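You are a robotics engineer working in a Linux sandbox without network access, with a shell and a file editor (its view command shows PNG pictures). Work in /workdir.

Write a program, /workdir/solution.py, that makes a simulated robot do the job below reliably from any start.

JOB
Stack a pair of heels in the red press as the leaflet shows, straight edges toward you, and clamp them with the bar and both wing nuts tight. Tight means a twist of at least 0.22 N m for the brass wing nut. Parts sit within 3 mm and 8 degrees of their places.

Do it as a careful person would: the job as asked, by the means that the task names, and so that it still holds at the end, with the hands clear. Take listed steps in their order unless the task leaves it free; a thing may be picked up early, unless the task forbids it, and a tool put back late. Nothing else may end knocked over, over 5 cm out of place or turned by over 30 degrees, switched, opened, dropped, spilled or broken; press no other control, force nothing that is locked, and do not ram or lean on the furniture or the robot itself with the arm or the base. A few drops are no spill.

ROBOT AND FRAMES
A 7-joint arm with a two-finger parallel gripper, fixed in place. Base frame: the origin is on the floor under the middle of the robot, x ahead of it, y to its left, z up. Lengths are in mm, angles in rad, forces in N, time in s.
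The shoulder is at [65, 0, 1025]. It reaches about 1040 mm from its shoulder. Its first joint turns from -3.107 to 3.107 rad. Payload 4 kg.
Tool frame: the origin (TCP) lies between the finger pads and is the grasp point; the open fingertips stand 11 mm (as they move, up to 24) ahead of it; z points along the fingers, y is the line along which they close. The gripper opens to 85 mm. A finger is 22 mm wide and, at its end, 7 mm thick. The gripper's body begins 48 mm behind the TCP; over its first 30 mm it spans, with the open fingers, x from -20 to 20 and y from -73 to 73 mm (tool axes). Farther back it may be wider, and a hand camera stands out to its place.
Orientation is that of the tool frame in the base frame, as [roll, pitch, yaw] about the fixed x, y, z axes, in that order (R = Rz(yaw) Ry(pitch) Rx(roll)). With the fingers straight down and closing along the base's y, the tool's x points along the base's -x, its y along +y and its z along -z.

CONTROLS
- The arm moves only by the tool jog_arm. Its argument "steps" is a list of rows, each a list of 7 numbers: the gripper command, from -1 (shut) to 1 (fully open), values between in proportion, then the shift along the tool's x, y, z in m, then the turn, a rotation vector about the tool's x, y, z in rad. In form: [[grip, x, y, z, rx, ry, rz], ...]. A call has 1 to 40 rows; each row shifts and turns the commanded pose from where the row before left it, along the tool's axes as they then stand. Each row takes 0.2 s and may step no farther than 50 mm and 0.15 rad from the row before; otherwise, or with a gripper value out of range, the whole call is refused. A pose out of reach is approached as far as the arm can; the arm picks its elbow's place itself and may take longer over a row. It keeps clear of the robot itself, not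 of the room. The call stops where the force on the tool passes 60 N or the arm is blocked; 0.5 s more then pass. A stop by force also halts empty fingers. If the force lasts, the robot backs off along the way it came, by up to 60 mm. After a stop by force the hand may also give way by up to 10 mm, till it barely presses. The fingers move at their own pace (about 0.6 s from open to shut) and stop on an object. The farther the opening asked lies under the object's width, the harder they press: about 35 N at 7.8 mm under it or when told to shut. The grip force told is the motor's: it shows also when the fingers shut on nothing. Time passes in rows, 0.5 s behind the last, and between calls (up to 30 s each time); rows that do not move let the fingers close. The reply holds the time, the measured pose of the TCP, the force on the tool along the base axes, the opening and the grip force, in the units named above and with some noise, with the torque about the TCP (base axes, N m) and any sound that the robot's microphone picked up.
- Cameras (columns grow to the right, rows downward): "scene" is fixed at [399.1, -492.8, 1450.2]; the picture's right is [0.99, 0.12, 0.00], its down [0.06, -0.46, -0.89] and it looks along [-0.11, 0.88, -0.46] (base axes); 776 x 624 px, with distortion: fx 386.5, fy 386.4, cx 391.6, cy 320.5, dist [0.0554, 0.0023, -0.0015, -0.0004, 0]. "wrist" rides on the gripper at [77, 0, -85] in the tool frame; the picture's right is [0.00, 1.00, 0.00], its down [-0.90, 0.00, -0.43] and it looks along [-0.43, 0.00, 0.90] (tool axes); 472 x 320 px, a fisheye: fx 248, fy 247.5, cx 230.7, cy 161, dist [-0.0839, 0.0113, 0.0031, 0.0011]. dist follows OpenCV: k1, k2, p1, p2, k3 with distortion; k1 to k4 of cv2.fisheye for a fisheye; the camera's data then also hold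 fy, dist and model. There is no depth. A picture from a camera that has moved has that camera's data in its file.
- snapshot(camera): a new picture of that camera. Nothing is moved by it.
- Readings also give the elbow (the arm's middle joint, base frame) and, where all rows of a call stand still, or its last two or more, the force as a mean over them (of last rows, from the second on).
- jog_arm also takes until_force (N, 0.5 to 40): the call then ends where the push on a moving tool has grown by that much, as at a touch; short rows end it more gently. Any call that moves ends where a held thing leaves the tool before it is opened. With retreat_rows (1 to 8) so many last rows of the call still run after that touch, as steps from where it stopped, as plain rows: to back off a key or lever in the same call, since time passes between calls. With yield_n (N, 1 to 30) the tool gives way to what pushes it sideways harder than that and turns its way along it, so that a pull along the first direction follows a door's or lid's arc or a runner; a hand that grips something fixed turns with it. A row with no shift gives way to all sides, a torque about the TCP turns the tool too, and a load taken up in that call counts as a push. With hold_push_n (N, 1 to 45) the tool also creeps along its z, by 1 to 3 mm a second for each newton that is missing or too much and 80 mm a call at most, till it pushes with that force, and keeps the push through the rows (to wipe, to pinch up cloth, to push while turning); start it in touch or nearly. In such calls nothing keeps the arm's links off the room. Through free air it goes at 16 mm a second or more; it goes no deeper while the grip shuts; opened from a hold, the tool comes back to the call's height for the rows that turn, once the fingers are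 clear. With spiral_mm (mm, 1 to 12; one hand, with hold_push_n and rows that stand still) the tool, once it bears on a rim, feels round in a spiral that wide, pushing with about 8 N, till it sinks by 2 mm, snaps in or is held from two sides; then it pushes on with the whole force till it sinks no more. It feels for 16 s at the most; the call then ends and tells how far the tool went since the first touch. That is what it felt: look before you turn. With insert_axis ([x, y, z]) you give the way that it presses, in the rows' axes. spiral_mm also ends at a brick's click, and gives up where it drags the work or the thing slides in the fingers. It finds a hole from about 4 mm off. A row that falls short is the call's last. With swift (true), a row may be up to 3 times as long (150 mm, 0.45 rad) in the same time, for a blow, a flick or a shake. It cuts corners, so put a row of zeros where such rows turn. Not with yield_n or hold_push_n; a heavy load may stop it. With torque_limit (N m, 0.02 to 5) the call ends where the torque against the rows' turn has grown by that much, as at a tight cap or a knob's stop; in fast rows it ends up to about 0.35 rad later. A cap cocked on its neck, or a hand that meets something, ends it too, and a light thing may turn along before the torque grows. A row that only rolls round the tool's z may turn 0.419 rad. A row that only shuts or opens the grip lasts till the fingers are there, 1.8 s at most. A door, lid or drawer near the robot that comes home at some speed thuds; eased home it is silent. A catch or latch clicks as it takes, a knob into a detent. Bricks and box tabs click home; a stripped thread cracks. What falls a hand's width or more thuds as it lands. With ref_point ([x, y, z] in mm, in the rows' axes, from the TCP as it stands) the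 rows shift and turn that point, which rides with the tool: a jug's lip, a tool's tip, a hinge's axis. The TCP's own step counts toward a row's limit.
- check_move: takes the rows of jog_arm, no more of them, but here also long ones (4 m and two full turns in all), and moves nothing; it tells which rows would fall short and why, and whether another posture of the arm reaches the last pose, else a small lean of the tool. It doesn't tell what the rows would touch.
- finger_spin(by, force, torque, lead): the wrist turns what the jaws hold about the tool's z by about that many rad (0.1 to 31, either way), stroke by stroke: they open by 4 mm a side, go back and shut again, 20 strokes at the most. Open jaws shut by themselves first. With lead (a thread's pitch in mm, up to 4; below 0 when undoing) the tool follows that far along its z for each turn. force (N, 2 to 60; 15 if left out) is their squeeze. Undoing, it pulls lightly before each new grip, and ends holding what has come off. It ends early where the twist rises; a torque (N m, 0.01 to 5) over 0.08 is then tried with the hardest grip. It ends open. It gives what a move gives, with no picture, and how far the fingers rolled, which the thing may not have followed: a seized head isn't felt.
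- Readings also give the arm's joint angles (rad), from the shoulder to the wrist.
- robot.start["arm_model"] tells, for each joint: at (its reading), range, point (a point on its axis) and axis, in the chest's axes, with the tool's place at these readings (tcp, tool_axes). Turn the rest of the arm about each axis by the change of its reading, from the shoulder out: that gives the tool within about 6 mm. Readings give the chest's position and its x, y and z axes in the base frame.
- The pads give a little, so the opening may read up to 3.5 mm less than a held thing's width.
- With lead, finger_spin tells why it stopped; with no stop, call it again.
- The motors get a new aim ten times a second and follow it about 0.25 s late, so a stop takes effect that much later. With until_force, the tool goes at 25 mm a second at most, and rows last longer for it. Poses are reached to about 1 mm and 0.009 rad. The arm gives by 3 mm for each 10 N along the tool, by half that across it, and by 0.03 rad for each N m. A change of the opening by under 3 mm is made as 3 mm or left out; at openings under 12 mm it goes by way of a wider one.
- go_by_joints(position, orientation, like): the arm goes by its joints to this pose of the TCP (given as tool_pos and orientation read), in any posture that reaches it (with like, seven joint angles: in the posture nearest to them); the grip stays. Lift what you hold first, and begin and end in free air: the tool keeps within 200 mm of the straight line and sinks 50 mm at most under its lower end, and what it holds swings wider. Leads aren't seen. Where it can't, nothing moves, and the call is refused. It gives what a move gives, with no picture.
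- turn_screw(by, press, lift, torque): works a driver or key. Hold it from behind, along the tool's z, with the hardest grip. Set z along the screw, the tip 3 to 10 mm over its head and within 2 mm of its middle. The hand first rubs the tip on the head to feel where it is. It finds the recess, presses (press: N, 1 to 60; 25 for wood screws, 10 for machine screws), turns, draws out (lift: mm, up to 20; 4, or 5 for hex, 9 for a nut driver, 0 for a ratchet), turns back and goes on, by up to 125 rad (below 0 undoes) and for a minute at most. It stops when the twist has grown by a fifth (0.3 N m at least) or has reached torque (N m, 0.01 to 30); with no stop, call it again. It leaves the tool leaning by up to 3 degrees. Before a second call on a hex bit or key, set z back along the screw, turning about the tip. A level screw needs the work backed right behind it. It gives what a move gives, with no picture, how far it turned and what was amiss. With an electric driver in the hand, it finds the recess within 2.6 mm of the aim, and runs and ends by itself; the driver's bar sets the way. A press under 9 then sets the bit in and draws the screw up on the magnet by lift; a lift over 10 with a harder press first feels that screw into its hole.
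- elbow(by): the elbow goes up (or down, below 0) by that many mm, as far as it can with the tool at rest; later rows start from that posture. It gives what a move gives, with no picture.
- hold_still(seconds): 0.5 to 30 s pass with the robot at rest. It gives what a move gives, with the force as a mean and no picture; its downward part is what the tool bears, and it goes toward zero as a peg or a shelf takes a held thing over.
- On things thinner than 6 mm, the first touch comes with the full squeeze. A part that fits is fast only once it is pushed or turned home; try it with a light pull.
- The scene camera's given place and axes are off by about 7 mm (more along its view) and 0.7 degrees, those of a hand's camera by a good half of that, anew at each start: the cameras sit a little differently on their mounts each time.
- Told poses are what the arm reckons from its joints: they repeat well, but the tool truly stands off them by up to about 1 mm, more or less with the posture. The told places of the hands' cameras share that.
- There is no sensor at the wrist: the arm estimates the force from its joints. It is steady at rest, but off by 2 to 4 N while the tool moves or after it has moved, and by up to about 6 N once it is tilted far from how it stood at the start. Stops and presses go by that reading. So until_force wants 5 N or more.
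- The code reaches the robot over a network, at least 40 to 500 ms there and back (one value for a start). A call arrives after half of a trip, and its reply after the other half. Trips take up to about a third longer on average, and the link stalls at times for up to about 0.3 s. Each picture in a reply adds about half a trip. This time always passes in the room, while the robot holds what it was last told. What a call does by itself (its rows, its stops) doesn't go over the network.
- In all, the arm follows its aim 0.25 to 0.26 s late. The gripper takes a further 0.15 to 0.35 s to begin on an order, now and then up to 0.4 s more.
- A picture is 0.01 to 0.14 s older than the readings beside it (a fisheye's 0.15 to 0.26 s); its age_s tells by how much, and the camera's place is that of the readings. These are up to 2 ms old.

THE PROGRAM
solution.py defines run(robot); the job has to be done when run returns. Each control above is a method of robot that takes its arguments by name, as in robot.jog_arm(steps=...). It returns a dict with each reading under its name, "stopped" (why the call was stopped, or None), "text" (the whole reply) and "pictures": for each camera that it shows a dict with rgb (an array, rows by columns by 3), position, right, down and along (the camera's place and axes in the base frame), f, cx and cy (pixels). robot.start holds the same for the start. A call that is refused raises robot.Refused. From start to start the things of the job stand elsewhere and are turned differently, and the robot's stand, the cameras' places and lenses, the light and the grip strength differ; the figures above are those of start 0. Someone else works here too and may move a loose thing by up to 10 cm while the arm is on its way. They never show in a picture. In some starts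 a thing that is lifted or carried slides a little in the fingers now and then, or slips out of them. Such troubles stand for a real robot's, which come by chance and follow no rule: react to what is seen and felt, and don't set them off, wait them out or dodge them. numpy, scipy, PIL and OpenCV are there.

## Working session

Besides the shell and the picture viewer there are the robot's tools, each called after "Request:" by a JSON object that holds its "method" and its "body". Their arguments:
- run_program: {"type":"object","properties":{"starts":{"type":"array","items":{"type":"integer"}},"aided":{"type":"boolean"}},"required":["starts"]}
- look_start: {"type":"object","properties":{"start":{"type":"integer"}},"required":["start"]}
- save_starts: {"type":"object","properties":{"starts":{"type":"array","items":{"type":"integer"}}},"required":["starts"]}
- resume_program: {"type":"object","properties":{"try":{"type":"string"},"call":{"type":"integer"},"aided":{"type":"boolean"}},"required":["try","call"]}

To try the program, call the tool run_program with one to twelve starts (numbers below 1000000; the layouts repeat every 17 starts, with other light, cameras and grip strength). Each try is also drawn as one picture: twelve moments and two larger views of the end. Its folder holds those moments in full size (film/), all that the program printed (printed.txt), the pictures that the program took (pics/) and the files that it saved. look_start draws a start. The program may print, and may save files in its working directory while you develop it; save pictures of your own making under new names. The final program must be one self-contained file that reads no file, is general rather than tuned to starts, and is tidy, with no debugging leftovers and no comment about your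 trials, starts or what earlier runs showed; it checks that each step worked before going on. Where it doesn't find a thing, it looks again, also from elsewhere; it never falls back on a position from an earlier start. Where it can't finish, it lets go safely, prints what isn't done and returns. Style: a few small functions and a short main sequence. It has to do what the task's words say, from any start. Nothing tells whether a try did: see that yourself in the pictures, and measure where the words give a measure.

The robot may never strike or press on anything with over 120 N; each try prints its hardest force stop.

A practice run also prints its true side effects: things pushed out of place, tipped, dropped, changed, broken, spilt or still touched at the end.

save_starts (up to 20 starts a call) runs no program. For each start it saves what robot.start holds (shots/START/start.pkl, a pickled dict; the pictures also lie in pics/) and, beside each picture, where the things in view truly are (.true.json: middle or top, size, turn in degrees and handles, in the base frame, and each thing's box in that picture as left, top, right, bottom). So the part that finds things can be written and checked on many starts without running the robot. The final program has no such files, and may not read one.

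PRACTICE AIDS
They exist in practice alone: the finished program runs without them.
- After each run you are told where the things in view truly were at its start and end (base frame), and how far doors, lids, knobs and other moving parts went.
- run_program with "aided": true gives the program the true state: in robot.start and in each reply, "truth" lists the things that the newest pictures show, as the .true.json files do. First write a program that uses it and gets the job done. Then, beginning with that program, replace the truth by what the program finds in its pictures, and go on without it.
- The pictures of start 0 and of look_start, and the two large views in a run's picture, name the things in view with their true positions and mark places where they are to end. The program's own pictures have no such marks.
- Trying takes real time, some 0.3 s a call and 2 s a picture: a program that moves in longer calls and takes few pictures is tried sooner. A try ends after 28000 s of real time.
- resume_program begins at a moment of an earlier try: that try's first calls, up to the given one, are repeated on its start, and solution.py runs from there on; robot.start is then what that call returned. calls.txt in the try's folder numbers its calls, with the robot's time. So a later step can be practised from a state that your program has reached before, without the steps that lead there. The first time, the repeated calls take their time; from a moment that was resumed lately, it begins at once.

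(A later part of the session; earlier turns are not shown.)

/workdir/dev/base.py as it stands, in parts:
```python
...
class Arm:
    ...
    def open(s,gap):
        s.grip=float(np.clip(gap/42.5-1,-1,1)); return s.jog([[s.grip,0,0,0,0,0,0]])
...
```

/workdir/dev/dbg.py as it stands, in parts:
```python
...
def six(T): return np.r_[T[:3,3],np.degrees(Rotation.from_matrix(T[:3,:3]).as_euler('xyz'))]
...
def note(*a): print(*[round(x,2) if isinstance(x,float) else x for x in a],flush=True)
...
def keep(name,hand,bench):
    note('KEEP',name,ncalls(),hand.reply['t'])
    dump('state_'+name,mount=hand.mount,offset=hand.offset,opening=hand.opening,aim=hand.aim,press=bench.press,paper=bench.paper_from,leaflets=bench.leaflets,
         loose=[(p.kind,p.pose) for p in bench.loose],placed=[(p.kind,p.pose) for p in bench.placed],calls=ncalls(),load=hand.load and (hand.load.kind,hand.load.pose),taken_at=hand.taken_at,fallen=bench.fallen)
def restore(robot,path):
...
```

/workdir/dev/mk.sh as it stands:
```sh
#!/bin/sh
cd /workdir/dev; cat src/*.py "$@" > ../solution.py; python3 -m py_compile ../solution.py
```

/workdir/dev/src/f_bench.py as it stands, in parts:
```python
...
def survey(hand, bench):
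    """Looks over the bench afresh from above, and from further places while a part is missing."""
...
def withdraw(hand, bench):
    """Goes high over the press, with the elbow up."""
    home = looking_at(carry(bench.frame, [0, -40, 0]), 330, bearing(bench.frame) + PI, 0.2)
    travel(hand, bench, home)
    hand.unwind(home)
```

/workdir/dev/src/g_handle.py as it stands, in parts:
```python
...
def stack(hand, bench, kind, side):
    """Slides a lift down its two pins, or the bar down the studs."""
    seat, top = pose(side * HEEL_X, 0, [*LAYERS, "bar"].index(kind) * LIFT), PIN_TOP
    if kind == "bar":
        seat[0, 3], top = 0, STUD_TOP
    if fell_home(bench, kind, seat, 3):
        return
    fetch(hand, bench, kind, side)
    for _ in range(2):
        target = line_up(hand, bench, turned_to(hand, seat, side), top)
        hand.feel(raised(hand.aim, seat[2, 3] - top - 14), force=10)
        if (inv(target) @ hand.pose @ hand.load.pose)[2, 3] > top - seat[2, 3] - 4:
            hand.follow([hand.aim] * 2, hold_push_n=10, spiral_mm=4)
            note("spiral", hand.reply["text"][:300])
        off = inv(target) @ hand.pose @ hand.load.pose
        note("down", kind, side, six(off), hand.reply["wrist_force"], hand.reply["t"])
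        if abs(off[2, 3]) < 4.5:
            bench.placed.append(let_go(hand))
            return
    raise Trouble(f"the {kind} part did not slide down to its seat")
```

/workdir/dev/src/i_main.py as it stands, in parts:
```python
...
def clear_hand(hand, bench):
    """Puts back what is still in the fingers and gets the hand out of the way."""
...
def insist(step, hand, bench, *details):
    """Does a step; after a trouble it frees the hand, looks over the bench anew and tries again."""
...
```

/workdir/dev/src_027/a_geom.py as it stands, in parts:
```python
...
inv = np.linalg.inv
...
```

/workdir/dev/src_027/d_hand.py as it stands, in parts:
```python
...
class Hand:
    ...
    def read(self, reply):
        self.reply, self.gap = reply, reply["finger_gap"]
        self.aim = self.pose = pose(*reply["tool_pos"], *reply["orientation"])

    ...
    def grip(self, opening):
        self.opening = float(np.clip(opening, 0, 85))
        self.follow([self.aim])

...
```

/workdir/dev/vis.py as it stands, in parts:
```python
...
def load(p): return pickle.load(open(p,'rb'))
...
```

```bash
cd /workdir/dev && cat src/h_nuts.py src/i_main.py; ls ../runs | tail -20
```

```text
# ---------------------------------------------------------------- the wing nuts

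BAR_TOP, PITCH = len(LAYERS) * LIFT + BAR, 1.25
TIGHT = 0.7        # N m as read: the 0.22 asked for, with a margin for the reading's error
TIP_UP = 1.2        # the hand's lean when it sets a nut on its foot


def stand_up(hand, bench):
    """Tips the hand over and sets a nut, held by its wing tips, on its foot."""
    for place, yaw in product(free_places(bench, bench.frame @ pose(y=-140)), (0, PI)):
        T = downward(heading(bench.frame) + yaw, TIP_UP)
        T[:3, 3] = place[:3, 3] - (T @ hand.load.pose)[:3, 3] + [0, 0, 3]
        if (in_reach(T) and in_reach(raised(T, 110)) and abs(posture(T)[4]) < 1.8
                and bench.room(carry(T, hand_points(60))) > 20):
            break
    else:
        raise Trouble("there is no room to stand a nut up")
    over = raised(T, 125 - bench.local(T)[2])
    level = pose(*over[:3, 3]) @ downward(heading(T))
    travel(hand, bench, level)
    hand.go(over, raised(T, 15))
    touch_down(hand, T)
    note("stand", bench.local(place)[:2], yaw, six(inv(place) @ hand.pose @ hand.load.pose), hand.reply["t"])
    foot = (hand.pose @ hand.load.pose)[:2, 3]
    bench.loose.append(Part("nut", pose(*foot, place[2, 3], rz=heading(let_go(hand, 18).place))))
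    hand.go(over, level)


def wind(hand, axis, by, step, **options):
    """Turns the hand clockwise about an upright axis; tells why it stopped short, if it did."""
    count, axis = int(abs(by) / step) + 1, pose(*axis[:3, 3])
    return hand.follow([axis @ pose(rz=-by * (i + 1) / count) @ inv(axis) @ hand.aim for i in range(count)], **options)


def start_nut(hand, bench, side):
    """Sets a nut on a stud, turns it under a light push and pulls to see that the thread has caught."""
    seat = pose(side * STUD_X, 0, BAR_TOP)
    if fell_home(bench, "nut", seat, 12):
        return
    for _ in range(4):
        fetch(hand, bench, "nut", side)
        if not Part("nut", hand.pose @ hand.load.pose).on_its_side:
            break
        stand_up(hand, bench)
    else:
        raise Trouble("no nut stays on its foot")
    for wind_back in (False, True, True):
        stud = line_up(hand, bench, turned_to(hand, seat, side), STUD_TOP)
        if wind_back:
            wind(hand, stud, hand.reply["joint angles"][6] - 2.3, 0.14)
        hand.feel(raised(hand.aim, -16), pace=1)
        note("touch", six(inv(stud) @ hand.pose @ hand.load.pose), hand.reply["joint angles"])
        stopped = wind(hand, stud, np.clip(hand.reply["joint angles"][6] + 2.6, 0.5, 2), 0.14, hold_push_n=6, torque_limit=0.6)
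        note("wound", six(inv(stud) @ hand.pose @ hand.load.pose), hand.reply["joint angles"], hand.reply["torque"], stopped)
        height = hand.pose[2, 3]
        if hand.feel(raised(hand.aim, 10), force=12, pace=1) and hand.pose[2, 3] < height + 2.5:
            note("caught", six(inv(stud) @ hand.pose @ hand.load.pose), hand.reply["wrist_force"], hand.reply["t"])
            bench.placed.append(let_go(hand, 30))
            return
    raise Trouble("the nut's thread did not catch")


def over_stud(press, side, yaw, up=0.0):
    """The tool pose in which the pads lie round the hub of a nut on a stud."""
    return pose(*carry(press, [side * STUD_X, 0, BAR_TOP + 3 + fingertip(2 * HUB) + up])) @ downward(yaw)


def see_nut(hand, bench, side):
    """Looks at a stud; gives the press's pose and that of the nut in the press frame."""
    hand.opening = 60
    travel(hand, bench, over_stud(bench.press, side, heading(bench.press) + PI * (side > 0), 35))
    view = hand.look()
    press = see_plate(view, bench, side)
    T, share = max((refine(view, MODELS["nut"].edges, press @ pose(side * STUD_X, 0, z, rz=turn), [0.3, 0.3, 3, 0, 0, 0.2])
                    for z in (BAR_TOP + 1, BAR_TOP + 5) for turn in np.arange(0, PI, PI / 10)), key=lambda fit: fit[1])
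    note("nut", side, share, six(inv(press) @ T), hand.reply["t"])
    if share < 0.5:
        raise Trouble("no nut is seen on the stud")
    return press, inv(press) @ T


def turn_nut(hand, press, side, nut, by, stride, **options):
    """Turns a nut by its hub and wings, feeling the twist after each stride; true once it is tight."""
    yaw = min(heading(press @ nut) + np.array([0, PI]), key=lambda yaw: abs(posture(over_stud(press, side, yaw))[6]))
    hand.opening = 48
    hand.go(over_stud(press, side, yaw, 30))
    if hand.feel(over_stud(press, side, yaw), force=12, pace=5):
        raise Trouble("the fingers did not come down beside the nut")
    hand.grip(0)
    twist = 0.0
    while by > 0.05 and twist < TIGHT:
        if posture(hand.aim)[6] < 0.2 - PI / 2:
            hand.grip(48)
            hand.go(over_stud(press, side, heading(hand.pose)))
            wind(hand, hand.aim, -PI, 0.41)
            hand.grip(0)
        if not 12 < hand.gap < 24:
            raise Trouble("the nut is not between the fingers")
        turn = min(by, stride, posture(hand.aim)[6] + PI / 2)
        stopped = wind(hand, hand.aim, turn, 0.3, **options)
        by, twist = by - turn, hand.reply["torque"][2]
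        note(" stroke", by, twist, hand.gap, hand.reply["wrist_force"], (stopped or "")[:40])
    hand.grip(48)
    hand.go(raised(hand.aim, 40))
    return twist >= TIGHT


def run_down(hand, bench, side):
    """Spins a nut down till it all but touches the bar."""
    for _ in range(4):
        press, nut = see_nut(hand, bench, side)
        if nut[2, 3] < BAR_TOP + 0.7:
            return
        by = (nut[2, 3] - BAR_TOP + 0.4) / PITCH * 2 * PI
        if turn_nut(hand, press, side, nut, by, PI, torque_limit=TIGHT) and nut[2, 3] < BAR_TOP + 2:
            return
    raise Trouble("the nut does not run down")


def tighten(hand, bench, side):
    press, nut = see_nut(hand, bench, side)
    if not turn_nut(hand, press, side, nut, 6 * PI, 0.15) or see_nut(hand, bench, side)[1][2, 3] > BAR_TOP + 2:
        raise Trouble("the nut does not come tight on the bar")


# ---------------------------------------------------------------- the job

SIDES = (-1, 1)
STEPS = ([(stack, kind, side) for kind in LAYERS for side in SIDES] + [(stack, "bar", -1)]
         + [(step, side) for side in SIDES for step in (start_nut, run_down)] + [(tighten, side) for side in SIDES])


def clear_hand(hand, bench):
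    """Puts back what is still in the fingers and gets the hand out of the way."""
    hand.follow([hand.aim] * 3)
    if hand.load and hand.gap > 2:
        travel(hand, bench, raised(hand.taken_at, 20))
        hand.feel(raised(hand.taken_at, -10), force=5)
    hand.load = None
    hand.grip(max(hand.gap + 10, 30))
    withdraw(hand, bench)


def insist(step, hand, bench, *details):
    """Does a step; after a trouble it frees the hand, looks over the bench anew and tries again."""
    for troubles in range(8):
        try:
            if troubles:
                clear_hand(hand, bench)
                survey(hand, bench)
            elif abs(hand.reply["joint angles"][2]) > 0.6:
                withdraw(hand, bench)
            return step(hand, bench, *details)
        except (Trouble, hand.robot.Refused) as trouble:
            print(f"{step.__name__} {details}: {trouble}")
            bench.fallen = {details[0] if step is stack else "nut"}
            keep(f"trouble{ncalls()}", hand, bench)
    clear_hand(hand, bench)
    raise Trouble("a step failed again and again")


def run(robot):
    hand, to_do = Hand(counted(robot)), list(STEPS)
    try:
        bench = Bench(calibrate(hand, find_press(hand)))
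        insist(survey, hand, bench)
        note([(p.kind, *bench.local(p.place)[:2].round().astype(int).tolist()) for p in bench.loose])
        while to_do:
            keep(f"step{len(STEPS) - len(to_do)}", hand, bench)
            insist(to_do[0][0], hand, bench, *to_do[0][1:])
            to_do.pop(0)
        withdraw(hand, bench)
        print("Done: both heels are stacked and clamped.")
    except (Trouble, robot.Refused) as trouble:
        print(f"Stopped, as {trouble}. Not done:", [(step.__name__, *details) for step, *details in to_do])
016_start0
017_start0
018_start0
019_start0
020_start0
021_start0
022_start0
023_start0
024_start0
025_start0
025_start1
025_start2
026_start1
027_start3
027_start4
027_start5
027_start6
027_start7
027_start8
028_start5
```

Request:
{"method": "resume_program", "body": {"try": "027_start5", "call": 92}}

```text
start 5: the program ran to its end; ended at 444 s after 130 calls; force stops 0; side effects: none; picture: runs/029_start5/film.png
truly, at the start (base frame, mm): cream heel lift middle [166.0, 583.0, 744.0], turned 99.0 degrees; cream heel lift middle [610.0, 354.0, 744.0], turned 126.0 degrees; orange heel lift middle [344.0, 233.0, 744.0], turned -98.0 degrees; orange heel lift middle [82.0, 701.0, 744.0], turned -179.0 degrees; brown heel lift middle [25.0, 545.0, 744.0], turned -143.0 degrees; brown heel lift middle [420.0, 295.0, 744.0], turned 64.0 degrees; black top piece middle [471.0, 212.0, 744.0], turned -51.0 degrees; black top piece middle [213.0, 755.0, 744.0], turned -119.0 degrees; press bar middle [186.0, 383.0, 746.0], turned 146.0 degrees; brass wing nut middle [459.0, 409.0, 748.0], turned -108.0 degrees; brass wing nut middle [272.0, 617.0, 748.0], turned 146.0 degrees; red lasting pin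 middle [-110.0, 736.0, 764.0], turned -45.0 degrees; red lasting pin middle [-85.0, 761.0, 764.0], turned -45.0 degrees; red lasting pin middle [-132.0, 759.0, 764.0], turned -45.0 degrees; red lasting pin middle [-107.0, 783.0, 764.0], turned -45.0 degrees
truly, at the end (base frame, mm): cream heel lift middle [266.0, 469.0, 756.0], turned -45.0 degrees; cream heel lift middle [321.0, 415.0, 756.0], turned -45.0 degrees; orange heel lift middle [266.0, 469.0, 764.0], turned -45.0 degrees; orange heel lift middle [320.0, 415.0, 764.0], turned -45.0 degrees; brown heel lift middle [25.0, 545.0, 744.0], turned -143.0 degrees; brown heel lift middle [420.0, 295.0, 744.0], turned 64.0 degrees; black top piece middle [471.0, 212.0, 744.0], turned -51.0 degrees; black top piece middle [213.0, 755.0, 744.0], turned -119.0 degrees; press bar middle [186.0, 383.0, 746.0], turned 146.0 degrees; brass wing nut middle [459.0, 409.0, 748.0], turned -108.0 degrees; brass wing nut middle [272.0, 617.0, 748.0], turned 146.0 degrees; heel leaflet middle [502.0, 623.0, 873.0], turned -45.0 degrees
ag [0.59 1.19]
 load 0.98 0.98 [ 0.61 -0.02 -0.1 ] [ 0.41 -0.04 -0.38 -0.03 -0.22 -0.13]
 line_up off [ 0.6  -0.31 36.86  0.14 -0.23  0.41] lag [0.55 1.7 ]
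 load 0.97 0.98 [ 0.74  0.01 -0.07] [ 0.51 -0.01 -0.38 -0.01 -0.19 -0.16]
 line_up off [ 0.01  0.63 36.55  0.15 -0.22  0.38] lag [0.25 1.11]
 load 0.95 0.95 [ 0.56 -0.14 -0.07] [ 0.37 -0.16 -0.33  0.04 -0.15 -0.18]
 line_up off [-0.09 -0.49 36.6   0.21 -0.15  0.41] lag [0.61 1.35]
down cream 1 [ 0.05 -0.08  0.6   0.15 -0.15  0.41] [0.9, 0.1, -0.3] 298.7
KEEP step2 151 301.6
near orange 0.99 [-0.01  0.18 -0.04  0.    0.   -0.01]
took orange level 0.07 gap 57.1 57.5 at [ 183. -111.   -0.    0.    0.  -53.] 329.1
 load 0.98 0.98 [ 0.36  0.09 -0.02] [ 0.65  0.09 -0.4  -0.05  0.05 -0.04]
 line_up off [ 0.82  0.69 37.29  0.03  0.25 -0.55] lag [-0.86 -0.02]
 load 0.97 0.97 [0.2  0.06 0.07] [ 0.41  0.07 -0.19 -0.12  0.13 -0.04]
 line_up off [ 0.08  0.33 29.03 -0.04  0.21 -0.52] lag [-1.4  -0.05]
spiral t: 350.7
tool_pos: [265.6, 468.1, 780.2]
orientation: [3.14, 0.004, 2.356]
wrist_force: [-1.6, 0.5, 0.6]
mean force: [-0.89, -0.13, 5.77]
torque: [-0.09, -0.19, -0.04]
finger_gap: 57.1
finger_force: 21.6
joint angles: [0.991, 0.813, -0.274, 1.602, 0.291, 0.766, 0.962]
elbow: [231.9, 251.9, 1314.9]
j
down orange -1 [ 0.32 -0.67  0.03 -0.04 -0.02  0.05] [-1.6, 0.5, 0.6] 350.7
shift orange yaw 1.57 w 57.0 lean 0.3 [-333.98   37.29] [-240.   40.] -0.0
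near orange 0.99 [-0.32 -0.03 -0.    0.    0.   -0.5 ]
took orange level 0.43 gap 56.8 57.0 at [-334.   37.    0.    0.    0. -134.] 373.4
near orange 0.99 [-0.19  0.07 -0.09  0.    0.   -0.01]
took orange level 0.06 gap 57.1 57.5 at [-241.   40.    0.    0.    0. -134.] 402.8
 load 0.95 0.95 [-0.1  -0.04 -0.15] [-0.39 -0.05 -0.53 -0.04  0.16 -0.44]
 line_up off [ 0.74 -1.19 34.02  0.08 -0.42 -0.39] lag [0.44 1.09]
 load 0.98 0.98 [-0.23  0.02 -0.13] [-0.33  0.02 -0.25  0.06 -0.06 -0.36]
 line_up off [ 0.27  0.56 26.83 -0.18  0.12  0.1 ] lag [-0.14  0.97]
 load 0.98 0.98 [-0.24 -0.03 -0.16] [-0.55 -0.05 -0.55  0.11  0.18 -0.25]
 line_up off [-0.45  0.05 26.28 -0.11  0.11  0.23] lag [0.01 0.65]
spiral t: 432.8
tool_pos: [319.7, 414.8, 779.7]
orientation: [-3.14, 0.003, -0.782]
wrist_force: [0.8, -1.2, 0.4]
mean force: [-0.64, -0.74, 5.72]
torque: [0.19, 0.09, 0.08]
finger_gap: 57.7
finger_force: 21.5
joint angles: [1.213, 0.768, 0.326, 1.705, -0.349, 0.723, -1.491]
elbow: [168.1, 273.1, 1325.9]
j
down orange 1 [-0.94  0.05  0.07  0.3  -0.11  0.12] [0.8, -1.2, 0.4] 432.8
```

```bash
cd /workdir/dev && ls ../runs/027_start8 | grep state; grep -n -E "KEEP|stack \(|Stopped" ../runs/027_start8/printed.txt | head -30
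cat > e21.py <<'E'

def run(robot):
    hand,bench=restore(robot,'027_start8/state_trouble266')
    note([(p.kind) for p in bench.placed], hand.load, hand.gap)
    bench.fallen={'black'}
    clear_hand(hand,bench); survey(hand,bench)
    note([(p.kind, *six(inv(bench.frame)@p.pose).round().astype(int).tolist(), round(p.share,2)) for p in bench.loose])
    n=sum(p.kind=='black' for p in bench.placed)
    for side in (-1,1)[n:]:
        insist(stack,hand,bench,'black',side)
        keep('b%d'%side,hand,bench)
    withdraw(hand,bench)
E
./mk.sh dbg.py e21.py
```

```text
state_step0.pkl
state_step1.pkl
state_step2.pkl
state_step3.pkl
state_step4.pkl
state_step5.pkl
state_step6.pkl
state_trouble266.pkl
state_trouble282.pkl
state_trouble301.pkl
state_trouble317.pkl
state_trouble333.pkl
state_trouble97.pkl
2:KEEP step0 40 65.0
11:KEEP step1 70 111.5
17:stack ('cream', 1): the arm did not get there (stopped in row 20: the held thing left the tool; the commanded pose is now the measured one)
18:KEEP trouble97 97 163.6
27:KEEP step2 146 252.1
35:KEEP step3 170 301.1
44:KEEP step4 206 365.8
51:KEEP step5 230 401.0
58:KEEP step6 254 438.8
61:stack ('black', -1): the arm did not get there (stopped in row 12: the held thing left the tool; the commanded pose is now the measured one)
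62:KEEP trouble266 266 460.4
63:stack ('black', -1): no black part was found that can be taken
64:KEEP trouble282 282 491.7
67:stack ('black', -1): no black part was found that can be taken
68:KEEP trouble301 301 532.3
69:stack ('black', -1): no black part was found that can be taken
70:KEEP trouble317 317 565.0
71:stack ('black', -1): no black part was found that can be taken
72:KEEP trouble333 333 597.5
73:Stopped, as no black part was found that can be taken. Not done: [('stack', 'black', -1), ('stack', 'black', 1), ('stack', 'bar', -1), ('start_nut', -1), ('run_down', -1), ('start_nut', 1), ('run_down', 1), ('tighten', -1), ('tighten', 1)]
```

Request:
{"method": "resume_program", "body": {"try": "027_start8", "call": 266}}

```text
start 8: the program ran to its end; ended at 695 s after 124 calls; force stops 0; side effects: none; picture: runs/030_start8/film.png
truly, at the start (base frame, mm): cream heel lift middle [571.0, 147.0, 744.0], turned -26.0 degrees; cream heel lift middle [411.0, -111.0, 744.0], turned -177.0 degrees; orange heel lift middle [310.0, -70.0, 744.0], turned 32.0 degrees; orange heel lift middle [576.0, 265.0, 744.0], turned 96.0 degrees; brown heel lift middle [369.0, 82.0, 744.0], turned -62.0 degrees; brown heel lift middle [443.0, -198.0, 744.0], turned -160.0 degrees; black top piece middle [523.0, -106.0, 744.0], turned -112.0 degrees; black top piece middle [442.0, 326.0, 744.0], turned 88.0 degrees; press bar middle [287.0, 267.0, 746.0], turned -90.0 degrees; brass wing nut middle [325.0, -1.0, 748.0], turned -169.0 degrees; brass wing nut middle [392.0, 174.0, 748.0], turned 48.0 degrees; red lasting pin middle [393.0, 598.0, 764.0], turned -90.0 degrees; red lasting pin middle [428.0, 598.0, 764.0], turned -90.0 degrees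; red lasting pin middle [393.0, 630.0, 764.0], turned -90.0 degrees; red lasting pin middle [428.0, 630.0, 764.0], turned -90.0 degrees; red lasting pin middle [393.0, 662.0, 764.0], turned -90.0 degrees
truly, at the end (base frame, mm): cream heel lift middle [471.0, 143.0, 756.0], turned -90.0 degrees; cream heel lift middle [471.0, 67.0, 756.0], turned 91.0 degrees; orange heel lift middle [470.0, 67.0, 764.0], turned -91.0 degrees; orange heel lift middle [470.0, 144.0, 764.0], turned -90.0 degrees; brown heel lift middle [469.0, 144.0, 772.0], turned -90.0 degrees; brown heel lift middle [469.0, 66.0, 772.0], turned -90.0 degrees; black top piece middle [469.0, 66.0, 780.0], turned 90.0 degrees; black top piece middle [469.0, 144.0, 780.0], turned -90.0 degrees; press bar middle [287.0, 267.0, 746.0], turned -90.0 degrees; brass wing nut middle [325.0, -1.0, 748.0], turned -169.0 degrees; brass wing nut middle [392.0, 174.0, 748.0], turned 48.0 degrees; heel leaflet middle [742.0, 105.0, 873.0], turned -90.0 degrees
['cream', 'cream', 'orange', 'orange', 'brown', 'brown'] Part(kind='black', pose=array([[-1.  , -0.  ,  0.  ,  0.38],
       [-0.  ,  1.  ,  0.  , -0.25],
       [-0.  ,  0.  , -1.  , 21.54],
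       [ 0.  ,  0.  ,  0.  ,  1.  ]]), share=1.0) 0.0
[('black', -221, -26, 0, 0, 0, 178, np.float64(1.0)), ('black', 61, 162, 9, -11, -18, 102, np.float64(0.99)), ('bar', -162, -182, 0, 0, 0, 0, np.float64(1.0)), ('nut', 117, -141, 8, 90, 4, -75, np.float64(0.94)), ('nut', -75, -83, 8, 90, 3, 139, np.float64(0.88))]
shift black yaw 3.14 w 54.5 lean 0 [ 61.22 161.67] [ 60. 110.] 1.05
near black 0.99 [ 0.38 -0.33  1.   -0.24 -0.23  0.39]
took black level 0.0 gap 52.7 54.5 at [ 61. 162.   9. -10. -20. 102.] 508.4
near black 0.92 [ 0.03  0.13 -0.08  0.    0.    0.36]
took black level 0.74 gap 52.7 54.5 at [ 60. 108.  -0.   0.   0. 159.] 539.3
stack ('black', -1): the arm did not get there (stopped in row 6: the held thing left the tool; the commanded pose is now the measured one)
KEEP trouble310 310 541.3
near black 0.93 [ 0.21  0.11 -0.1   0.    0.    0.26]
took black level 1.07 gap 52.7 54.5 at [-221.  -27.   -0.    0.    0.  178.] 595.5
 load 0.89 0.91 [ 1.31  0.57 -0.41] [ 1.89  0.54 -1.11  0.09 -0.16 -0.14]
 line_up off [ 1.21  0.74 20.83 -0.06  0.3  -0.  ] lag [-0.12 -0.05]
 load 0.89 0.95 [ 1.02  0.72 -0.24] [ 1.82  0.65 -1.23  0.28 -0.25 -0.07]
 line_up off [-0.13  0.53 13.59  0.32 -0.18  0.03] lag [-0.68  0.08]
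down black -1 [-0.57  0.38  1.09  0.44 -0.07  0.03] [-0.1, -1.2, 0.9] 611.2
KEEP b-1 348 613.5
shift black yaw 1.57 w 51.0 lean 0 [58.11 87.64] [ 60. 110.] 0.52
near black 0.92 [-0.19 -0.22 -0.09  0.    0.    0.59]
took black level 0.96 gap 49.7 51.0 at [ 58.  88.  -0.   0.   0. 159.] 641.0
near black 0.99 [ 0.   -0.03 -0.04  0.    0.   -0.08]
took black level 1.06 gap 52.7 54.5 at [  61.  110.   -0.    0.    0. -173.] 668.4
 load 0.91 0.95 [ 1.97  0.08 -0.47] [ 1.21  0.06 -1.5  -0.28  0.22 -0.08]
 line_up off [ 2.   -0.28 20.44  0.09 -0.58  0.04] lag [ 0.65 -0.05]
 load 0.89 0.93 [ 2.02  0.12 -0.48] [ 1.42  0.1  -1.3  -0.12 -0.2   0.  ]
 line_up off [-0.33 -0.   12.4   0.01 -0.32  0.15] lag [ 0.67 -0.37]
down black 1 [-0.18  0.05  0.89  0.42 -0.2   0.08] [0.5, -0.3, 1.2] 684.2
KEEP b1 387 686.5
```

View /workdir/runs/030_start8/film.png

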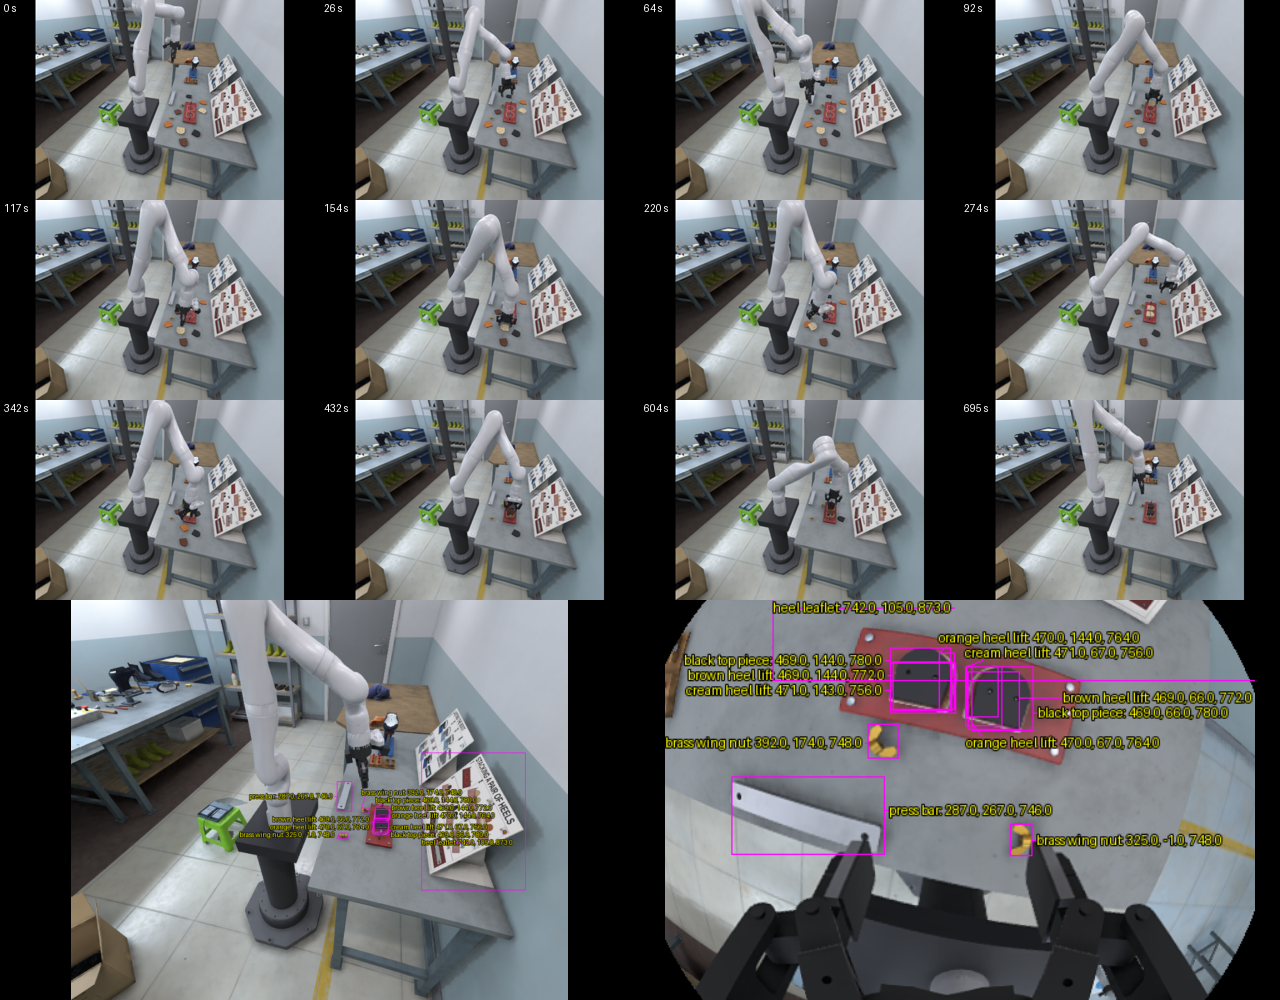

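```bash
cd /workdir/runs/030_start8; ls | tail -60 | tr '\n' ' '; ls film pics | tail -30 | tr '\n' ' '
```

```text
calls.txt film film.png pics printed.txt solution.py state_b-1.pkl state_b1.pkl state_trouble310.pkl v001_survey.pkl v002_survey.pkl v003_survey.pkl v004_survey.pkl v005_close_in.pkl v006_look_again.pkl v007_close_in.pkl v008_look_again.pkl v009_survey.pkl v010_survey.pkl v011_survey.pkl v012_survey.pkl v013_close_in.pkl v014_look_again.pkl v015_line_up.pkl v016_line_up.pkl v017_close_in.pkl v018_look_again.pkl v019_close_in.pkl v020_look_again.pkl v021_line_up.pkl v022_line_up.pkl 349_wrist.json 349_wrist.png 363_wrist.json 363_wrist.png 366_wrist.json 366_wrist.png 369_wrist.json 369_wrist.png 373_wrist.json 373_wrist.png 376_wrist.json 376_wrist.png 380_wrist.json 380_wrist.png 389_wrist.json 389_wrist.png 392_wrist.json 392_wrist.png 401_wrist.json 401_wrist.png 405_wrist.json 405_wrist.png 417_wrist.json 417_wrist.png 421_wrist.json 421_wrist.png 430_wrist.json 430_wrist.png 433_wrist.json 433_wrist.png 
```

```bash
cd /workdir/dev && cat > t24.py <<'E'
import pickle,sys,numpy as np,cv2
ims=[]
for a in sys.argv[1:]:
    d=pickle.load(open('/workdir/runs/'+a+'.pkl','rb'))
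    im=d['pic']['rgb'][60:260,130:330].astype(float)
    im=(255*(im/255)**0.5).astype(np.uint8)
    ims.append(cv2.resize(im,None,fx=2.2,fy=2.2,interpolation=cv2.INTER_CUBIC))
cv2.imwrite('/tmp/o.png',np.hstack(ims)[:,:,::-1])
E
python3 t24.py 030_start8/v014_look_again 030_start8/v020_look_again 030_start8/v022_line_up
```

```text
(no output)
```

View /tmp/o.png

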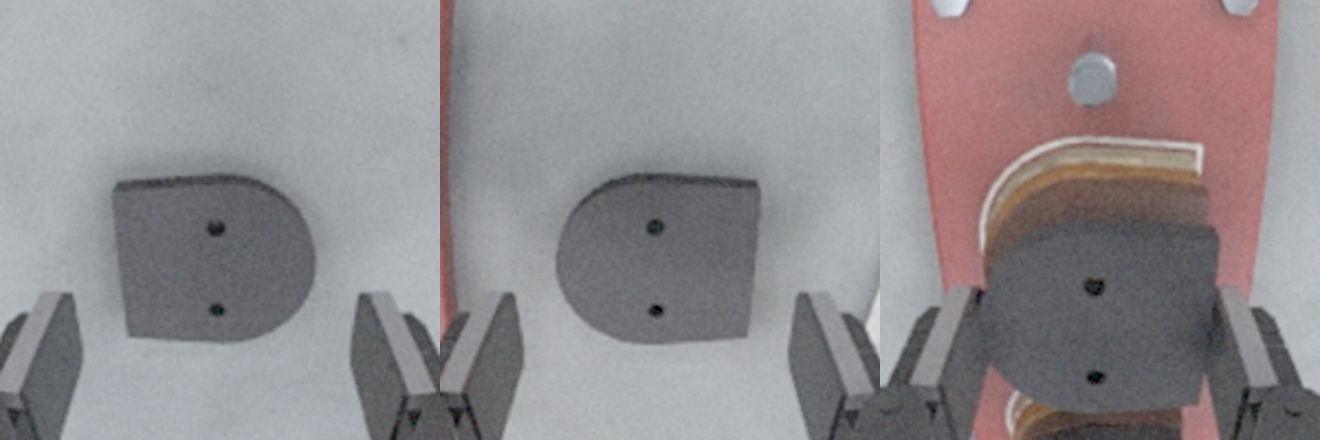

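```bash
cd /workdir/dev && python3 - <<'E'
import re
p='src/h_nuts.py'; s=open(p).read()
s=s.replace('''        note(" stroke", by, twist, hand.gap, hand.reply["wrist_force"], (stopped or "")[:40])
    hand.grip(48)''','''    note(" turned", by, twist, hand.gap, hand.reply["wrist_force"], (stopped or "")[:40])
    hand.grip(48)''')
open(p,'w').write(s)
p='src/g_handle.py'; s=open(p).read()
s=s.replace('''note("spiral", hand.reply["text"][:300])''','''note("spiral")''')
open(p,'w').write(s)
E
./mk.sh dbg.py; cat t18.py; cat lib.py
```

```text
# regression of the first survey and the leaflets
from lib import *
import time
from held import RUNS
for run in RUNS:
    d=pickle.load(open(f'../runs/{run}/state_step0.pkl','rb')); b=Bench(d['press']); S=[]; t=time.time()
    for i,f in enumerate(sorted(glob.glob(f'../runs/{run}/v*_survey.pkl'))[:4]):
        v=load(f); view=View(v['pic'],v['offset'],v['mount'])
        if i in (1,2): b.see_leaflets(view)
        S+=b.sight(view); ok=b.take_stock(S)
    old=[Part(*p) for p in d['loose']]
    ph=[(p.kind,b.local(p.pose).round().tolist(),round(float(p.share),2)) for p in S if not any(o.kind==p.kind and np.linalg.norm(o.middle-p.middle)<12 for o in old)]
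    print(run,round(time.time()-t,1),ok,len(b.loose),'min',round(min(p.share for p in b.loose),2),'leaf',[carry(inv(b.frame),l)[[0,3],:2].round().astype(int).tolist() for l in b.leaflets],'phantoms',ph)
import glob, pickle, os, sys
_d=os.path.dirname(os.path.abspath(__file__))
for _f in sorted(glob.glob(_d+'/src/*.py')): exec(compile(open(_f).read(),_f,'exec'))
from vis import load, save, grid
np.set_printoptions(precision=2,suppress=True,linewidth=170)
def six(T): return np.r_[T[:3,3],np.degrees(Rotation.from_matrix(T[:3,:3]).as_euler('xyz'))]
def overlay(view,items,s=3,box=None):
    im=cv2.resize(view.lens['rgb'],None,fx=s,fy=s,interpolation=cv2.INTER_CUBIC)
    for e,T,col in items:
        for u,v in e.seen(view,T)[1]: cv2.circle(im,(int((u+.5)*s*16-8),int((v+.5)*s*16-8)),14,col,-1,cv2.LINE_AA,4)
    if box: im=im[box[1]*s:box[3]*s,box[0]*s:box[2]*s]
    return im
import json
def views(d,who='*'):
    return [pickle.load(open(f,'rb')) for f in sorted(glob.glob(f'{d}/v*_{who}.pkl'))]
def truth(s):
    return json.load(open(sorted(glob.glob(f'{_d}/../shots/{s%17}/pics/*scene*.true.json'))[0]))
def note(*a): print(*a)
```

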